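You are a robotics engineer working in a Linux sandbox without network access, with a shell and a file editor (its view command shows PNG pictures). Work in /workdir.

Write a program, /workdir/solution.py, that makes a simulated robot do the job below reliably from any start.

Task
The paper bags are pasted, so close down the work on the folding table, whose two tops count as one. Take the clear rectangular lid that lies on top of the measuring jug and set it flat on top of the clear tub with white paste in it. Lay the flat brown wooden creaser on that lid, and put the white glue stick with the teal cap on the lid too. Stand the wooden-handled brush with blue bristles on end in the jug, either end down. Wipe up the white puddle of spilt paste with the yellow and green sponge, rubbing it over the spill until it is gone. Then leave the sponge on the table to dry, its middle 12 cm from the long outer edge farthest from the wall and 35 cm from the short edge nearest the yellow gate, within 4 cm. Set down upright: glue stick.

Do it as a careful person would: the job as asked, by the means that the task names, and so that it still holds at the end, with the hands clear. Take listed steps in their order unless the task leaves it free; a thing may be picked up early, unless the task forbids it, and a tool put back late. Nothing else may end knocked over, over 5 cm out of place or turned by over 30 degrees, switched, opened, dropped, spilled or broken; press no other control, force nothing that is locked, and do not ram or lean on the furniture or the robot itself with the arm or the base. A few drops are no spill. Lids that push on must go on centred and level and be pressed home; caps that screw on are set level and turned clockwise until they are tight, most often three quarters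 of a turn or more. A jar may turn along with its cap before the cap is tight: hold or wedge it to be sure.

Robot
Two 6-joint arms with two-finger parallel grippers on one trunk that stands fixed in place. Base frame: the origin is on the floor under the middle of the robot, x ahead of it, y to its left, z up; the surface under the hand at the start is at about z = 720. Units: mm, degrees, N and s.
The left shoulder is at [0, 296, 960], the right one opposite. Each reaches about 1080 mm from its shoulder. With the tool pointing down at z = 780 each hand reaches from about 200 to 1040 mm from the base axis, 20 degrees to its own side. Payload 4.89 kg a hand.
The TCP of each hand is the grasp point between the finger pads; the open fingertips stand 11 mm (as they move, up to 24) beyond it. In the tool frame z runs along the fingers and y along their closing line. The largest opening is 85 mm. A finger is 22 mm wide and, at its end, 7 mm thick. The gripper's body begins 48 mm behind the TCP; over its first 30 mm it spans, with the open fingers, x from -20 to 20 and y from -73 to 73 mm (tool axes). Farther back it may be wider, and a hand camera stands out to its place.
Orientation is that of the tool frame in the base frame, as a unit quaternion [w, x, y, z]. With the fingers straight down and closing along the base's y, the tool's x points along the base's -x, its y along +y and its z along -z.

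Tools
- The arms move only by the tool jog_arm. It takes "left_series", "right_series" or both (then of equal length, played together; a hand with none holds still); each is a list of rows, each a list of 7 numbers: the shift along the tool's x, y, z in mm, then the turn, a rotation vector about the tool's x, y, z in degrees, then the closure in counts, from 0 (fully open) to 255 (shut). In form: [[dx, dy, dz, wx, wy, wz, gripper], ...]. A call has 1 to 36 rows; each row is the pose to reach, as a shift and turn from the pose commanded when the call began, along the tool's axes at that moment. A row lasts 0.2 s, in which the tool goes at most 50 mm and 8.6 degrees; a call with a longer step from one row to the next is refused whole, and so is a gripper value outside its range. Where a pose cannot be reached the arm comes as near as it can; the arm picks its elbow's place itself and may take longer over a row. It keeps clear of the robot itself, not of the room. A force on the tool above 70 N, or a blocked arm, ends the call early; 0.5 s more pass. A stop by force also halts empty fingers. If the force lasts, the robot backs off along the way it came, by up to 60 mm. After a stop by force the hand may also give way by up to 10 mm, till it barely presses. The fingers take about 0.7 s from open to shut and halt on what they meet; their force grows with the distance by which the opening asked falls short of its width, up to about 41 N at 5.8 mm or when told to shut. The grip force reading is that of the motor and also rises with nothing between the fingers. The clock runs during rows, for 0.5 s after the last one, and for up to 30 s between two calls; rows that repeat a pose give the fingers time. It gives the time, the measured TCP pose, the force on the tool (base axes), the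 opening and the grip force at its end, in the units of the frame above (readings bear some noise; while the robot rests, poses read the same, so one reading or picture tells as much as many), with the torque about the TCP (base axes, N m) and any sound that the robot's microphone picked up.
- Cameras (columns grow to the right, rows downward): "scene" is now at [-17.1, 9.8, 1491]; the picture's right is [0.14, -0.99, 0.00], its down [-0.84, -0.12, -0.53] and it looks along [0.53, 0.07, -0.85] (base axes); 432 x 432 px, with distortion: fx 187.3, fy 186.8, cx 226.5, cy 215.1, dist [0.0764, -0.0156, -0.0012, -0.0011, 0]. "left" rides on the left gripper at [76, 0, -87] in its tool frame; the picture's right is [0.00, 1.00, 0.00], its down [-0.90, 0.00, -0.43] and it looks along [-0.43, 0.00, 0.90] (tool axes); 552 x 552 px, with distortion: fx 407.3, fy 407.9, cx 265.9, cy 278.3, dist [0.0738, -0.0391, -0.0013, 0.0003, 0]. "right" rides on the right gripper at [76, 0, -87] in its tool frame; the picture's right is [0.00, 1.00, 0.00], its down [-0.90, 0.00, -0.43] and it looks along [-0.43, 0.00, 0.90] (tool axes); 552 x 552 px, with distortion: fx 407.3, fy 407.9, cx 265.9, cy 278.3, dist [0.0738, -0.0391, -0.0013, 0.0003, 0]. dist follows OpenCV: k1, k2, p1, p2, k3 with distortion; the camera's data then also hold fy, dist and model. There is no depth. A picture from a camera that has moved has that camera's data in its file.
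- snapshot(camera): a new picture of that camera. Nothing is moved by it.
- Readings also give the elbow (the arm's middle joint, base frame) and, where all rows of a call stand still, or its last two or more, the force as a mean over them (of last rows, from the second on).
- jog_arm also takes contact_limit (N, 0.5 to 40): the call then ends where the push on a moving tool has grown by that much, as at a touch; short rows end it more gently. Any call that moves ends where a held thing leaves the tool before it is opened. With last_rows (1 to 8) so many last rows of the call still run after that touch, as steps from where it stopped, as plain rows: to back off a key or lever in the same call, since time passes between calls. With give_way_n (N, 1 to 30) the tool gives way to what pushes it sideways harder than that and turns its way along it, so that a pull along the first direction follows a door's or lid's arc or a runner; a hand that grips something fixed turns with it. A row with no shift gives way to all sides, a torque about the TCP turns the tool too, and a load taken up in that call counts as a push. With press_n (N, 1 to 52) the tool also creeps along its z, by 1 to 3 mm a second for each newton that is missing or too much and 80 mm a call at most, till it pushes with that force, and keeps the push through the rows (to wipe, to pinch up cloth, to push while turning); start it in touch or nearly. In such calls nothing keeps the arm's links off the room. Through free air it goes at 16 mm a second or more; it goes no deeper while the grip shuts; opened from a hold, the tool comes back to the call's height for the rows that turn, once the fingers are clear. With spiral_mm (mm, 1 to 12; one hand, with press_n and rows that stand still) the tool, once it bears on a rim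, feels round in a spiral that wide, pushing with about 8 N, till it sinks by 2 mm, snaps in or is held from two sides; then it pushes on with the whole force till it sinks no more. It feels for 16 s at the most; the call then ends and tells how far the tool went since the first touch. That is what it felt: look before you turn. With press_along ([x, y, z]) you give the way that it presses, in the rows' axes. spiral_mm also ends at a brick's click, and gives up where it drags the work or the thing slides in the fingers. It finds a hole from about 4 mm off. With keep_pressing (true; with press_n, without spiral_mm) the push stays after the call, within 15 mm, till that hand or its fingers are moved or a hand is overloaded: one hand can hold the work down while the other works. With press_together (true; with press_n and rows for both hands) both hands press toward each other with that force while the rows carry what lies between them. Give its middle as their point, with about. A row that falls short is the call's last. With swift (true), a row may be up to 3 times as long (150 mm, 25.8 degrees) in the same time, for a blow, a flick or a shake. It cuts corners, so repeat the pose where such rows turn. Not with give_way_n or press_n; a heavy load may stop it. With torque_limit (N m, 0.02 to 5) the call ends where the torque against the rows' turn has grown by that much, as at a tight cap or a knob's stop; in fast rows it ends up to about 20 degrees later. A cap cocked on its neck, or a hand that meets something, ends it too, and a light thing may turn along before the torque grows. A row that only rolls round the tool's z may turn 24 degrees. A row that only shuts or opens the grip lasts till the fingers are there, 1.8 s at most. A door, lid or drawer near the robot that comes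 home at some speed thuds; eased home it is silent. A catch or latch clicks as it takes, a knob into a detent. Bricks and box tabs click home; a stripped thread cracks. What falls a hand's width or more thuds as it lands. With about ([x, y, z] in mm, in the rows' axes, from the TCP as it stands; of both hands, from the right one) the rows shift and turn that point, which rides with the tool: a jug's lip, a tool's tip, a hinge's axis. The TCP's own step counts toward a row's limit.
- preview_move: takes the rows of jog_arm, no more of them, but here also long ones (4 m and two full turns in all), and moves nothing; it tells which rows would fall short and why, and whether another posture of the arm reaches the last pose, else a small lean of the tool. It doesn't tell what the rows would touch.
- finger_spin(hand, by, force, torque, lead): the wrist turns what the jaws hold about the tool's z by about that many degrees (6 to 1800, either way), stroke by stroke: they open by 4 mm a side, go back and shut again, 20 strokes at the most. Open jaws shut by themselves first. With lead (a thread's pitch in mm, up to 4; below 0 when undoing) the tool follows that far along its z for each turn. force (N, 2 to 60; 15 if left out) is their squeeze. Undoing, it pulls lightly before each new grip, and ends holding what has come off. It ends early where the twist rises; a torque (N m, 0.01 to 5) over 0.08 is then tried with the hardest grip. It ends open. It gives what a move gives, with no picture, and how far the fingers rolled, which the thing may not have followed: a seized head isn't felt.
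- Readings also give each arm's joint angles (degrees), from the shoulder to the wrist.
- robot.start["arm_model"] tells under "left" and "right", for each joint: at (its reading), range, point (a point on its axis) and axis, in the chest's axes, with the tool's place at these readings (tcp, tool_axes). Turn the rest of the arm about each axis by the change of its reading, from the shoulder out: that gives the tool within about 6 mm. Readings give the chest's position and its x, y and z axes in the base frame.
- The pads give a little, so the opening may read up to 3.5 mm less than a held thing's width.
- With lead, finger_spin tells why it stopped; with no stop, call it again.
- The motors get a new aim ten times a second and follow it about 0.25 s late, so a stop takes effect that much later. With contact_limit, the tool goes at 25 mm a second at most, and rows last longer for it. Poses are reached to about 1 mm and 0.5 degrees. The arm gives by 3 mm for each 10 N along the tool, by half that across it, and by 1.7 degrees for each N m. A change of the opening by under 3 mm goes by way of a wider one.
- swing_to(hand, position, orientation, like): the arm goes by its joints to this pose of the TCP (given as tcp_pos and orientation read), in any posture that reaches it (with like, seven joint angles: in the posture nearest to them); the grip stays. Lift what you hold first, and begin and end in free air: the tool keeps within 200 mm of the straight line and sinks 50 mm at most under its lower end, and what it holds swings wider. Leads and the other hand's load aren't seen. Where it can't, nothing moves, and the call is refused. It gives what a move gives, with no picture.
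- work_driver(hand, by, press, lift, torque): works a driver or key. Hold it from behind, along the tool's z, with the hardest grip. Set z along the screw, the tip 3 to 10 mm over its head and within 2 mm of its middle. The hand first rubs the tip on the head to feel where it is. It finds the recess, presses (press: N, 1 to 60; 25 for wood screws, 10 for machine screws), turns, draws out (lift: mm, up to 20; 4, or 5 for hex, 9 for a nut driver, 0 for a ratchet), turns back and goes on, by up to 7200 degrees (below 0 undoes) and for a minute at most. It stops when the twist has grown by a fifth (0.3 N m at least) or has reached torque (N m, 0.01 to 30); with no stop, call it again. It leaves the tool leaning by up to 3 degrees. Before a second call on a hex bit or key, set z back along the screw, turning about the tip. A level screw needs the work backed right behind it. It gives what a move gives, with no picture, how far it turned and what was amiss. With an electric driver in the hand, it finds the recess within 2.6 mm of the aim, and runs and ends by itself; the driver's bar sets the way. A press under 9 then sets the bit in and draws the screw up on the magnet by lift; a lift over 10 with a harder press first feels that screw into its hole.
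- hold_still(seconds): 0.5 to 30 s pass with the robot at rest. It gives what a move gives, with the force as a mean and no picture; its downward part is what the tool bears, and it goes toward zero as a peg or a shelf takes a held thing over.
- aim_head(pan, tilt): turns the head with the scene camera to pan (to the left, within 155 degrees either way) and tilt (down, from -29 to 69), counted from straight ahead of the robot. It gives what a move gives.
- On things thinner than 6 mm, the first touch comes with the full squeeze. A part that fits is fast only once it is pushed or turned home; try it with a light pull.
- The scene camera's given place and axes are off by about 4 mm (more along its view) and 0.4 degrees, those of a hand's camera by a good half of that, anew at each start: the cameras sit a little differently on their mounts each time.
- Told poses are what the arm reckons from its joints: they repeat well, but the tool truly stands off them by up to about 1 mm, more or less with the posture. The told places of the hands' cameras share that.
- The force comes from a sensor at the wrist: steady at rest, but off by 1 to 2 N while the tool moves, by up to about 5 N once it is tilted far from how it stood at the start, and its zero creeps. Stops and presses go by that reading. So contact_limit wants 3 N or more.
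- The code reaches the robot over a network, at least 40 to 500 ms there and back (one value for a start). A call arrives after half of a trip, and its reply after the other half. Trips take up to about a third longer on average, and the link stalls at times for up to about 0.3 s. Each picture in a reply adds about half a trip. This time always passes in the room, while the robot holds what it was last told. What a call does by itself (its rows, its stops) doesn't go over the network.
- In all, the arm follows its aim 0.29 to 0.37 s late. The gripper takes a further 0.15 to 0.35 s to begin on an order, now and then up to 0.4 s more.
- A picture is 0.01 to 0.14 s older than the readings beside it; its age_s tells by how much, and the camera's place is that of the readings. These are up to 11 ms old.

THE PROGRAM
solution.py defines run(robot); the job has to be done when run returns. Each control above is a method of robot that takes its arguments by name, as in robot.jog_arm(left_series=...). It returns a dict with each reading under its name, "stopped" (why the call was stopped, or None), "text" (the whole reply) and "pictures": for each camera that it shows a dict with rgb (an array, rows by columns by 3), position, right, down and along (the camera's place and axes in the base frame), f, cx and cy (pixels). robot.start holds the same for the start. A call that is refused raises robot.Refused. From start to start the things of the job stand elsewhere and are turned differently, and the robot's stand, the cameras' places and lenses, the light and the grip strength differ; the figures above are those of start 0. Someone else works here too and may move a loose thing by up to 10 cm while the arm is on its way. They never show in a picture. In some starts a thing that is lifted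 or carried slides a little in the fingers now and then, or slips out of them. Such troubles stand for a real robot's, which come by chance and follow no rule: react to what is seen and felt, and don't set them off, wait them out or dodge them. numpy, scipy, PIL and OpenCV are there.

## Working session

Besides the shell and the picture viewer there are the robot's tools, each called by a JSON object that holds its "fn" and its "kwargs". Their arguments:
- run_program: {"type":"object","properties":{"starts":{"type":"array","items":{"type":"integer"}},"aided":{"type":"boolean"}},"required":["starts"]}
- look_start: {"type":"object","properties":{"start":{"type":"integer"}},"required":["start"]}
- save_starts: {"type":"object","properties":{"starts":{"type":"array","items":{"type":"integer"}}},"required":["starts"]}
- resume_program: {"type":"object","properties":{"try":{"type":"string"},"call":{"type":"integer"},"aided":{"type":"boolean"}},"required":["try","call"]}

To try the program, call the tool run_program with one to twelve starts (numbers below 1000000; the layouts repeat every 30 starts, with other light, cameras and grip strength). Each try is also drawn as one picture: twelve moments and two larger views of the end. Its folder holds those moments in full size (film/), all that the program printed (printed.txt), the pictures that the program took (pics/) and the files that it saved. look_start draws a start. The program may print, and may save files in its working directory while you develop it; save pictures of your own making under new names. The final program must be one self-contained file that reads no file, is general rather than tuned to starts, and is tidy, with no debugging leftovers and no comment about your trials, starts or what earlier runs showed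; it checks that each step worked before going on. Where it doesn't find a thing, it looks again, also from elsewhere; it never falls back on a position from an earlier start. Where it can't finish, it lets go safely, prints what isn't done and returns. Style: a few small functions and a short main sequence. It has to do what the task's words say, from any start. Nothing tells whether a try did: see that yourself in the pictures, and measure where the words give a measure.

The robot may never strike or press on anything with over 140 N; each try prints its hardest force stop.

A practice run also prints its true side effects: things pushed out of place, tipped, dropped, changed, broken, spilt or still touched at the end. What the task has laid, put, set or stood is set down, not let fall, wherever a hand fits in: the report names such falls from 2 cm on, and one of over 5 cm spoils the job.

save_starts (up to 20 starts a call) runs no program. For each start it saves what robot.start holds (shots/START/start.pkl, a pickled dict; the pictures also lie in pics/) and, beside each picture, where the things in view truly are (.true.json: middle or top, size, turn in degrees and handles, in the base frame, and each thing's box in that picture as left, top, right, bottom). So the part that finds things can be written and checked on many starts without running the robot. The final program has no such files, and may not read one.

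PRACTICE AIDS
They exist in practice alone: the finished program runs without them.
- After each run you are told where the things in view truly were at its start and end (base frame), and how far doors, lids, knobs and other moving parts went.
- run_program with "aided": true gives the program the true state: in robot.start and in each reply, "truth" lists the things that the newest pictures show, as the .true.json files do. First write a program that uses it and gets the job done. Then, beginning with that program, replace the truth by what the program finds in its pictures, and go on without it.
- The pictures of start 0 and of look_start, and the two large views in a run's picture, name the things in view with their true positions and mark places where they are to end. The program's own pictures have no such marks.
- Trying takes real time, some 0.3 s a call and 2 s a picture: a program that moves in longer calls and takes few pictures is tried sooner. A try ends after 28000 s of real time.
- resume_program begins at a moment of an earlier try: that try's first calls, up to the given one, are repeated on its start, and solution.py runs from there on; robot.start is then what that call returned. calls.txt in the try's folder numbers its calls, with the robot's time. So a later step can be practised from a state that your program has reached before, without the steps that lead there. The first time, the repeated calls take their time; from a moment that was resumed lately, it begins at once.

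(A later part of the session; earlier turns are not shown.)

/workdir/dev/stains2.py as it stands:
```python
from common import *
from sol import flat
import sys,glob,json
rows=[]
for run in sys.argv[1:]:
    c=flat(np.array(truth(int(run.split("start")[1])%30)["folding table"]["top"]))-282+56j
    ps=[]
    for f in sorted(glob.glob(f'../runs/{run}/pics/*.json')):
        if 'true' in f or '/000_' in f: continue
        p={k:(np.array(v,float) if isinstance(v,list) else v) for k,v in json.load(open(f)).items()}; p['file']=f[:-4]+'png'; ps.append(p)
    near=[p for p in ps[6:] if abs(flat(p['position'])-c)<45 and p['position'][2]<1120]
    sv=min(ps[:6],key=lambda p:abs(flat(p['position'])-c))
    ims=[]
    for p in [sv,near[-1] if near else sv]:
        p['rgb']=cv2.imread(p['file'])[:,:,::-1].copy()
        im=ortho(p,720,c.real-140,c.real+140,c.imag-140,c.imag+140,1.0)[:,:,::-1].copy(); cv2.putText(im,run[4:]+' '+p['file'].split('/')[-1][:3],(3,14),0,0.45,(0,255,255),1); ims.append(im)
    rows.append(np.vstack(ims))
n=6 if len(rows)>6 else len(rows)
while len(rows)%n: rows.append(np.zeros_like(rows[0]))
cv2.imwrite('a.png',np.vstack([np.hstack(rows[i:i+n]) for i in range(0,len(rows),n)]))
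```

View /workdir/dev/a.png

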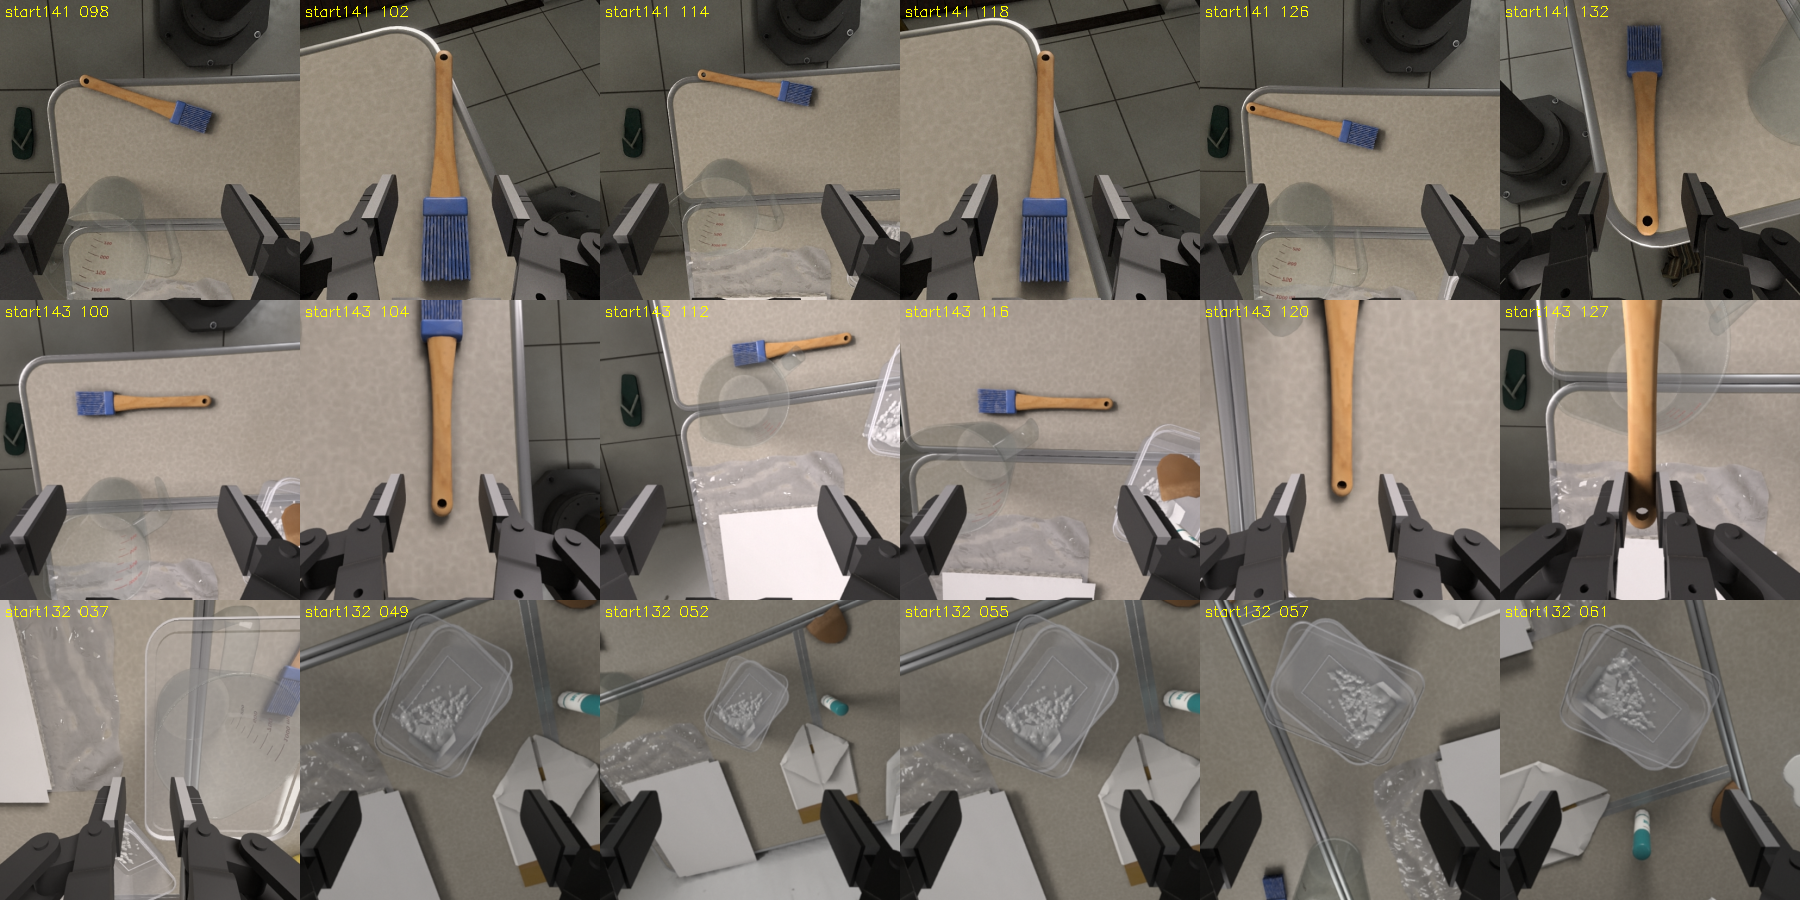

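{"fn": "run_program", "kwargs": {"starts": [144,145,146,147,148,149,150,151,152,153,154,155]}}

```text
start 144: the program ran to its end; ended at 387 s after 130 calls; force stops 0; side effects: none; picture: runs/047_start144/film.png
truly, at the start (base frame, mm): tub lid middle [631.0, -226.0, 868.0], turned 94.0 degrees; paste tub middle [734.0, 60.0, 747.0], turned 76.0 degrees; wooden creaser middle [644.0, 508.0, 724.0], turned -101.0 degrees; glue stick middle [868.0, 103.0, 768.0], turned -77.0 degrees; paste brush middle [477.0, -91.0, 726.0], turned 67.0 degrees; measuring jug middle [630.0, -212.0, 792.0], turned 94.0 degrees; sponge middle [545.0, 110.0, 736.0]; folding table top [861.0, 200.0, 720.0], turned -90.0 degrees
truly, at the end (base frame, mm): tub lid middle [734.0, 61.0, 777.0], turned 75.0 degrees; paste tub middle [734.0, 60.0, 747.0], turned 76.0 degrees; wooden creaser middle [744.0, 89.0, 781.0], turned -50.0 degrees; glue stick middle [693.0, 17.0, 825.0], turned -92.0 degrees; paste brush middle [672.0, -225.0, 825.0], turned 179.0 degrees; measuring jug middle [630.0, -212.0, 792.0], turned 94.0 degrees; sponge middle [556.0, -47.0, 736.0]; folding table top [861.0, 200.0, 720.0], turned -90.0 degrees

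start 145: the program ran to its end; ended at 398 s after 134 calls; force stops 0; side effects: none; picture: runs/047_start145/film.png
truly, at the start (base frame, mm): tub lid middle [590.0, -303.0, 868.0], turned -143.0 degrees; paste tub middle [665.0, 132.0, 747.0], turned 16.0 degrees; wooden creaser middle [691.0, 318.0, 724.0], turned 78.0 degrees; glue stick middle [615.0, 401.0, 768.0], turned -8.0 degrees; paste brush middle [542.0, -134.0, 726.0], turned -7.0 degrees; measuring jug middle [578.0, -312.0, 792.0], turned -143.0 degrees; sponge middle [519.0, -16.0, 736.0]; folding table top [761.0, 150.0, 720.0], turned -90.0 degrees
truly, at the end (base frame, mm): tub lid middle [664.0, 137.0, 777.0], turned -163.0 degrees; paste tub middle [665.0, 132.0, 747.0], turned 17.0 degrees; wooden creaser middle [685.0, 146.0, 781.0], turned -50.0 degrees; glue stick middle [603.0, 145.0, 825.0], turned 9.0 degrees; paste brush middle [632.0, -300.0, 825.0], turned -180.0 degrees; measuring jug middle [578.0, -312.0, 792.0], turned -143.0 degrees; sponge middle [454.0, -100.0, 736.0]

start 146: the program ran to its end; ended at 389 s after 130 calls; force stops 0; side effects: none; picture: runs/047_start146/film.png
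truly, at the start (base frame, mm): tub lid middle [615.0, -336.0, 868.0], turned -77.0 degrees; paste tub middle [702.0, 5.0, 747.0], turned 157.0 degrees; wooden creaser middle [665.0, 229.0, 724.0], turned -41.0 degrees; glue stick middle [756.0, 136.0, 768.0], turned 176.0 degrees; paste brush middle [449.0, -305.0, 726.0], turned -116.0 degrees; measuring jug middle [618.0, -350.0, 792.0], turned -77.0 degrees; sponge middle [448.0, 17.0, 736.0]; folding table top [811.0, 100.0, 720.0], turned -90.0 degrees
truly, at the end (base frame, mm): tub lid middle [702.0, 7.0, 777.0], turned -23.0 degrees; paste tub middle [702.0, 5.0, 747.0], turned 157.0 degrees; wooden creaser middle [723.0, -2.0, 781.0], turned -61.0 degrees; glue stick middle [643.0, 6.0, 825.0], turned 123.0 degrees; paste brush middle [654.0, -335.0, 825.0], turned 180.0 degrees; measuring jug middle [618.0, -350.0, 792.0], turned -77.0 degrees; sponge middle [505.0, -149.0, 736.0]; folding table top [811.0, 100.0, 720.0], turned -90.0 degrees

start 147: the program ran to its end; ended at 354 s after 131 calls; force stops 0; side effects: none; picture: runs/047_start147/film.png
truly, at the start (base frame, mm): tub lid middle [553.0, -251.0, 868.0], turned -62.0 degrees; paste tub middle [684.0, 20.0, 747.0], turned 90.0 degrees; wooden creaser middle [571.0, 317.0, 724.0], turned 97.0 degrees; glue stick middle [864.0, 289.0, 768.0], turned 20.0 degrees; paste brush middle [411.0, -109.0, 726.0], turned -178.0 degrees; measuring jug middle [560.0, -264.0, 792.0], turned -62.0 degrees; sponge middle [495.0, 15.0, 736.0]; folding table top [761.0, 150.0, 720.0], turned -90.0 degrees
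truly, at the end (base frame, mm): tub lid middle [685.0, 20.0, 777.0], turned -90.0 degrees; paste tub middle [684.0, 20.0, 747.0], turned 90.0 degrees; wooden creaser middle [686.0, 45.0, 781.0], turned 112.0 degrees; glue stick middle [659.0, -38.0, 825.0], turned 20.0 degrees; paste brush middle [584.0, -241.0, 823.0], turned 16.0 degrees; measuring jug middle [560.0, -264.0, 792.0], turned -62.0 degrees; sponge middle [453.0, -101.0, 736.0]; folding table top [761.0, 150.0, 720.0], turned -90.0 degrees

start 148: the program ran to its end; ended at 419 s after 148 calls; force stops 0; side effects: none; picture: runs/047_start148/film.png
truly, at the start (base frame, mm): tub lid middle [526.0, -359.0, 868.0], turned 162.0 degrees; paste tub middle [729.0, -13.0, 747.0], turned -159.0 degrees; wooden creaser middle [919.0, 285.0, 724.0], turned -176.0 degrees; glue stick middle [691.0, 106.0, 768.0], turned -96.0 degrees; paste brush middle [558.0, -202.0, 726.0], turned 164.0 degrees; measuring jug middle [512.0, -355.0, 792.0], turned 162.0 degrees; sponge middle [427.0, 27.0, 736.0]; folding table top [811.0, 150.0, 720.0], turned -90.0 degrees
truly, at the end (base frame, mm): tub lid middle [730.0, -13.0, 777.0], turned -160.0 degrees; paste tub middle [729.0, -11.0, 747.0], turned -160.0 degrees; wooden creaser middle [758.0, -6.0, 781.0], turned 131.0 degrees; glue stick middle [671.0, -10.0, 825.0], turned -76.0 degrees; paste brush middle [560.0, -376.0, 822.0], turned 150.0 degrees; measuring jug middle [512.0, -355.0, 792.0], turned 162.0 degrees; sponge middle [509.0, -99.0, 736.0]; folding table top [811.0, 150.0, 720.0], turned -90.0 degrees
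Trying again: the lid slipped out of the fingers

start 149: the program ran to its end; ended at 358 s after 130 calls; force stops 0; side effects: none; picture: runs/047_start149/film.png
truly, at the start (base frame, mm): tub lid middle [614.0, -260.0, 868.0], turned 42.0 degrees; paste tub middle [655.0, 66.0, 747.0], turned 67.0 degrees; wooden creaser middle [619.0, 347.0, 724.0], turned 5.0 degrees; glue stick middle [806.0, 285.0, 768.0], turned -1.0 degrees; paste brush middle [442.0, -127.0, 726.0], turned 104.0 degrees; measuring jug middle [625.0, -250.0, 792.0], turned 42.0 degrees; sponge middle [473.0, 122.0, 736.0]; folding table top [811.0, 200.0, 720.0], turned -90.0 degrees
truly, at the end (base frame, mm): tub lid middle [655.0, 67.0, 777.0], turned 67.0 degrees; paste tub middle [655.0, 66.0, 747.0], turned 67.0 degrees; wooden creaser middle [644.0, 44.0, 781.0], turned -59.0 degrees; glue stick middle [653.0, 127.0, 825.0], turned 35.0 degrees; paste brush middle [646.0, -259.0, 823.0], turned 0.0 degrees; measuring jug middle [623.0, -250.0, 792.0], turned 42.0 degrees; sponge middle [510.0, -50.0, 736.0]; folding table top [811.0, 200.0, 720.0], turned -90.0 degrees

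start 150: the program ran to its end; ended at 400 s after 131 calls; force stops 0; side effects: none; picture: runs/047_start150/film.png
truly, at the start (base frame, mm): tub lid middle [593.0, -364.0, 868.0], turned 67.0 degrees; paste tub middle [646.0, 68.0, 747.0], turned -173.0 degrees; wooden creaser middle [626.0, 226.0, 724.0], turned 30.0 degrees; glue stick middle [854.0, 260.0, 768.0], turned 28.0 degrees; paste brush middle [557.0, -116.0, 726.0], turned -148.0 degrees; measuring jug middle [599.0, -351.0, 792.0], turned 67.0 degrees; sponge middle [385.0, -2.0, 736.0]; folding table top [761.0, 150.0, 720.0], turned -90.0 degrees
truly, at the end (base frame, mm): tub lid middle [647.0, 70.0, 777.0], turned -172.0 degrees; paste tub middle [646.0, 68.0, 747.0], turned -173.0 degrees; wooden creaser middle [615.0, 68.0, 781.0], turned -61.0 degrees; glue stick middle [698.0, 103.0, 825.0], turned -1.0 degrees; paste brush middle [624.0, -372.0, 823.0], turned -16.0 degrees; measuring jug middle [598.0, -351.0, 792.0], turned 67.0 degrees; sponge middle [459.0, -98.0, 736.0]; folding table top [761.0, 150.0, 720.0], turned -90.0 degrees

start 151: the program ran to its end; ended at 365 s after 131 calls; force stops 0; side effects: none; picture: runs/047_start151/film.png
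truly, at the start (base frame, mm): tub lid middle [549.0, -307.0, 868.0], turned -95.0 degrees; paste tub middle [740.0, 144.0, 747.0], turned 83.0 degrees; wooden creaser middle [677.0, 383.0, 724.0], turned 93.0 degrees; glue stick middle [876.0, 407.0, 768.0], turned -14.0 degrees; paste brush middle [528.0, -64.0, 726.0], turned -142.0 degrees; measuring jug middle [548.0, -322.0, 792.0], turned -95.0 degrees; sponge middle [507.0, 139.0, 736.0]; folding table top [811.0, 200.0, 720.0], turned -90.0 degrees
truly, at the end (base frame, mm): tub lid middle [741.0, 144.0, 777.0], turned -97.0 degrees; paste tub middle [740.0, 144.0, 747.0], turned 83.0 degrees; wooden creaser middle [742.0, 167.0, 781.0], turned 137.0 degrees; glue stick middle [706.0, 90.0, 825.0], turned 70.0 degrees; paste brush middle [582.0, -314.0, 822.0], turned 166.0 degrees; measuring jug middle [547.0, -322.0, 792.0], turned -95.0 degrees; sponge middle [503.0, -52.0, 736.0]; folding table top [811.0, 200.0, 720.0], turned -90.0 degrees

start 152: the program ran to its end; ended at 362 s after 137 calls; force stops 0; side effects: none; picture: runs/047_start152/film.png
truly, at the start (base frame, mm): tub lid middle [660.0, -298.0, 868.0], turned 8.0 degrees; paste tub middle [750.0, 9.0, 747.0], turned 88.0 degrees; wooden creaser middle [714.0, 167.0, 724.0], turned 129.0 degrees; glue stick middle [839.0, 253.0, 768.0], turned -165.0 degrees; paste brush middle [458.0, -41.0, 726.0], turned -94.0 degrees; measuring jug middle [674.0, -296.0, 792.0], turned 8.0 degrees; sponge middle [587.0, 64.0, 736.0]; folding table top [861.0, 150.0, 720.0], turned -90.0 degrees
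truly, at the end (base frame, mm): tub lid middle [748.0, 8.0, 777.0], turned 88.0 degrees; paste tub middle [750.0, 9.0, 747.0], turned 88.0 degrees; wooden creaser middle [754.0, 30.0, 781.0], turned 108.0 degrees; glue stick middle [721.0, -46.0, 825.0], turned 133.0 degrees; paste brush middle [695.0, -298.0, 823.0], turned -178.0 degrees; measuring jug middle [674.0, -296.0, 792.0], turned 8.0 degrees; sponge middle [556.0, -102.0, 736.0]; folding table top [861.0, 150.0, 720.0], turned -90.0 degrees

start 153: the program ran to its end; ended at 429 s after 135 calls; force stops 0; side effects: none; picture: runs/047_start153/film.png
truly, at the start (base frame, mm): tub lid middle [672.0, -358.0, 868.0], turned -59.0 degrees; paste tub middle [880.0, -36.0, 747.0], turned -2.0 degrees; wooden creaser middle [563.0, 361.0, 724.0], turned 56.0 degrees; glue stick middle [717.0, 148.0, 768.0], turned -35.0 degrees; paste brush middle [516.0, -77.0, 726.0], turned 14.0 degrees; measuring jug middle [680.0, -371.0, 792.0], turned -59.0 degrees; sponge middle [623.0, 84.0, 736.0]; folding table top [861.0, 150.0, 720.0], turned -90.0 degrees
truly, at the end (base frame, mm): tub lid middle [878.0, -36.0, 777.0], turned -2.0 degrees; paste tub middle [880.0, -36.0, 747.0], turned -2.0 degrees; wooden creaser middle [849.0, -33.0, 781.0], turned -67.0 degrees; glue stick middle [930.0, -14.0, 825.0], turned -7.0 degrees; paste brush middle [707.0, -356.0, 823.0], turned -178.0 degrees; measuring jug middle [679.0, -371.0, 792.0], turned -59.0 degrees; sponge middle [550.0, -102.0, 736.0]; folding table top [861.0, 150.0, 720.0], turned -90.0 degrees

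start 154: the program ran to its end; ended at 359 s after 130 calls; force stops 0; side effects: none; picture: runs/047_start154/film.png
truly, at the start (base frame, mm): tub lid middle [666.0, -245.0, 868.0], turned -101.0 degrees; paste tub middle [738.0, 96.0, 747.0], turned -106.0 degrees; wooden creaser middle [619.0, 519.0, 724.0], turned -177.0 degrees; glue stick middle [775.0, 404.0, 768.0], turned 103.0 degrees; paste brush middle [442.0, -189.0, 726.0], turned 82.0 degrees; measuring jug middle [663.0, -259.0, 792.0], turned -101.0 degrees; sponge middle [582.0, 120.0, 736.0]; folding table top [811.0, 200.0, 720.0], turned -90.0 degrees
truly, at the end (base frame, mm): tub lid middle [739.0, 95.0, 777.0], turned -106.0 degrees; paste tub middle [738.0, 96.0, 747.0], turned -106.0 degrees; wooden creaser middle [731.0, 67.0, 781.0], turned 125.0 degrees; glue stick middle [725.0, 153.0, 825.0], turned 147.0 degrees; paste brush middle [700.0, -242.0, 822.0], turned -178.0 degrees; measuring jug middle [662.0, -259.0, 792.0], turned -101.0 degrees; sponge middle [504.0, -43.0, 736.0]; folding table top [811.0, 200.0, 720.0], turned -90.0 degrees

start 155: the program ran to its end; ended at 356 s after 131 calls; force stops 0; side effects: none; picture: runs/047_start155/film.png
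truly, at the start (base frame, mm): tub lid middle [624.0, -325.0, 868.0], turned -63.0 degrees; paste tub middle [680.0, -29.0, 747.0], turned -12.0 degrees; wooden creaser middle [624.0, 459.0, 724.0], turned -118.0 degrees; glue stick middle [765.0, 129.0, 768.0], turned 78.0 degrees; paste brush middle [502.0, -282.0, 726.0], turned 86.0 degrees; measuring jug middle [631.0, -338.0, 792.0], turned -63.0 degrees; sponge middle [674.0, 141.0, 736.0]; folding table top [811.0, 150.0, 720.0], turned -90.0 degrees
truly, at the end (base frame, mm): tub lid middle [679.0, -28.0, 777.0], turned -12.0 degrees; paste tub middle [680.0, -29.0, 747.0], turned -12.0 degrees; wooden creaser middle [651.0, -22.0, 781.0], turned -80.0 degrees; glue stick middle [737.0, -16.0, 825.0], turned 96.0 degrees; paste brush middle [657.0, -333.0, 822.0], turned 166.0 degrees; measuring jug middle [630.0, -338.0, 792.0], turned -63.0 degrees; sponge middle [504.0, -97.0, 736.0]; folding table top [811.0, 150.0, 720.0], turned -90.0 degrees
```

```bash
cd /workdir/dev; python stains2.py $(ls -d ../runs/047_start* | sed 's#../runs/##'); cp a.png b.png; cd ..; for d in runs/045_start* runs/046_start* runs/047_start*; do cmp $d/solution.py solution.py || echo DIFF $d; done; grep -nE "open\(|truth|pickle|imwrite|np\.save|np\.load|import os|start [0-9]" solution.py; grep -n "print(" solution.py; python -m pyflakes solution.py 2>&1 | head
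```

```text
1168:                print("Trying again:", mishap)
1172:        print(f"Not done: {step.title} ({reason})")
python3.13: No module named pyflakes
```

View /workdir/dev/b.png

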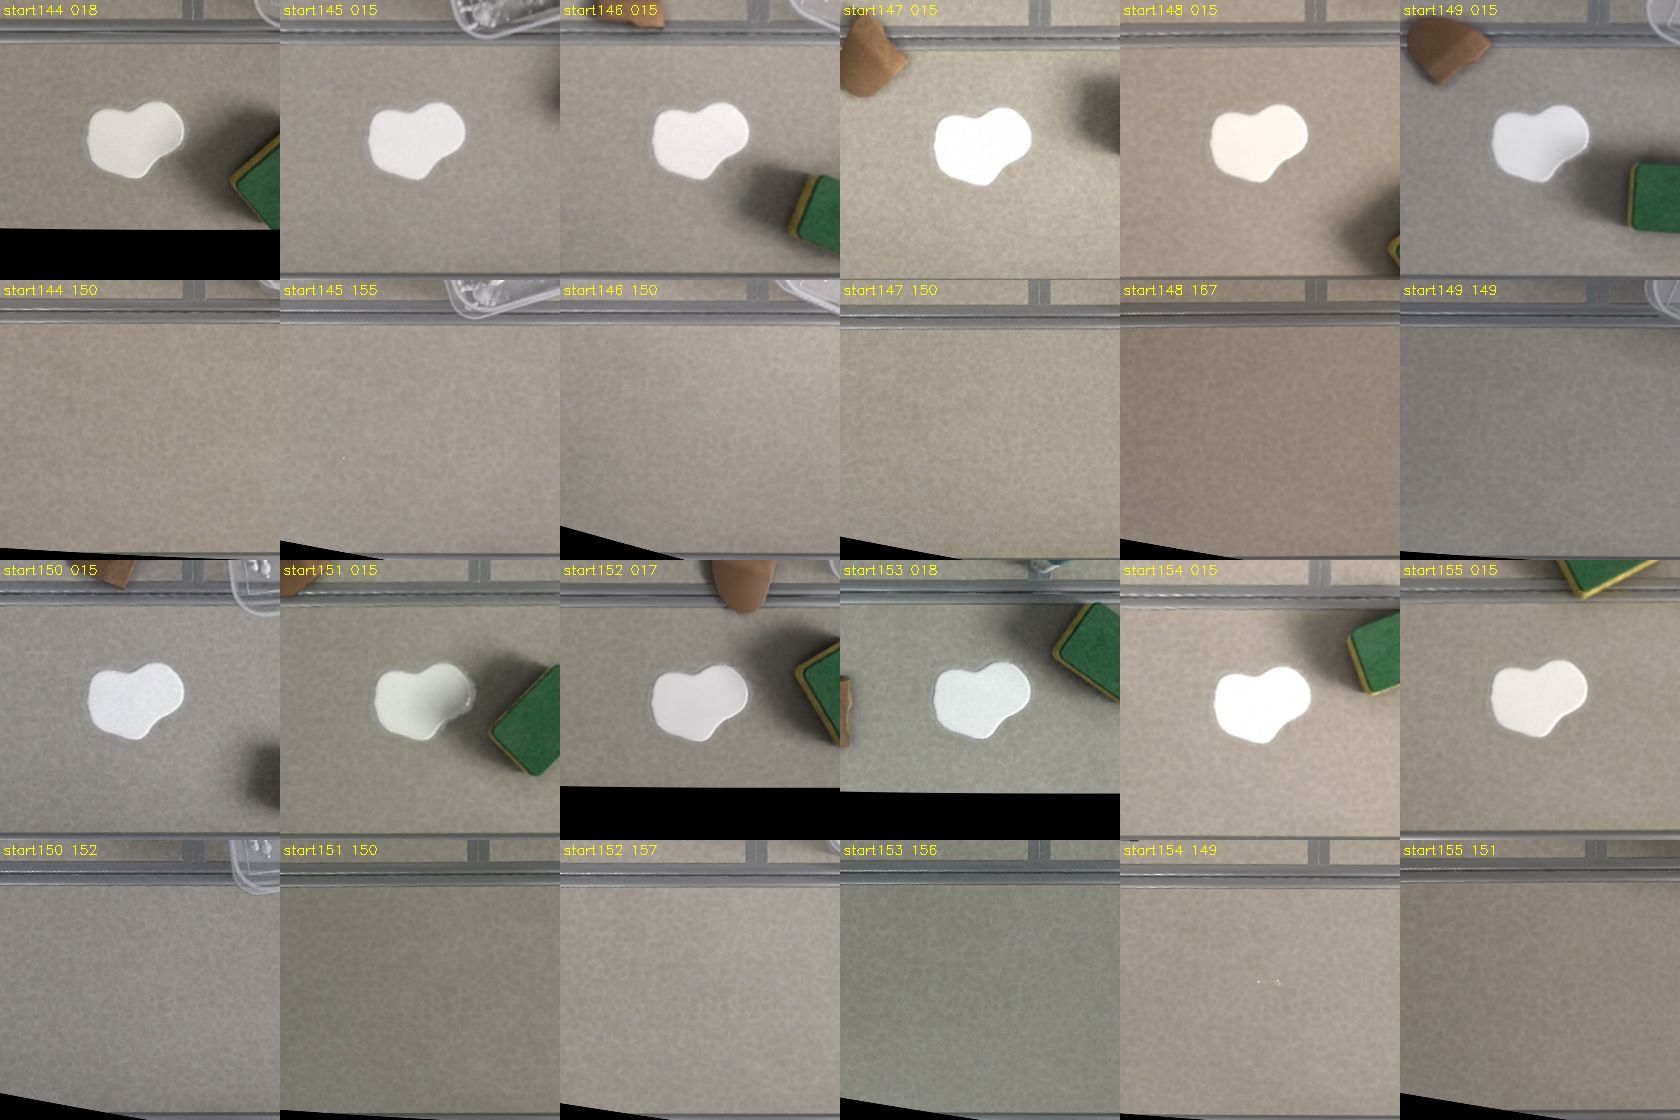

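View /workdir/runs/047_start148/film.png

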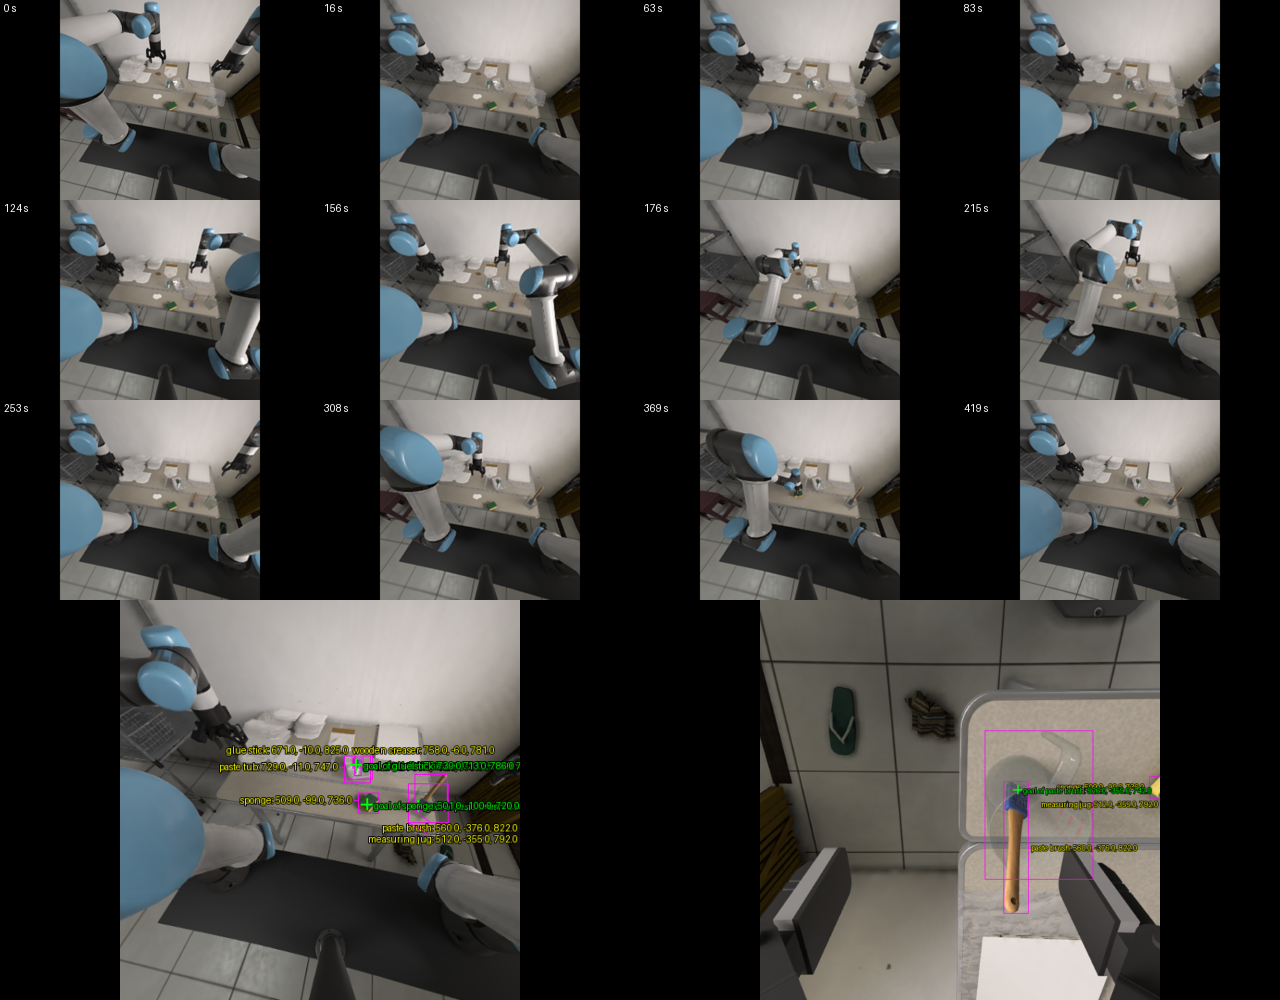

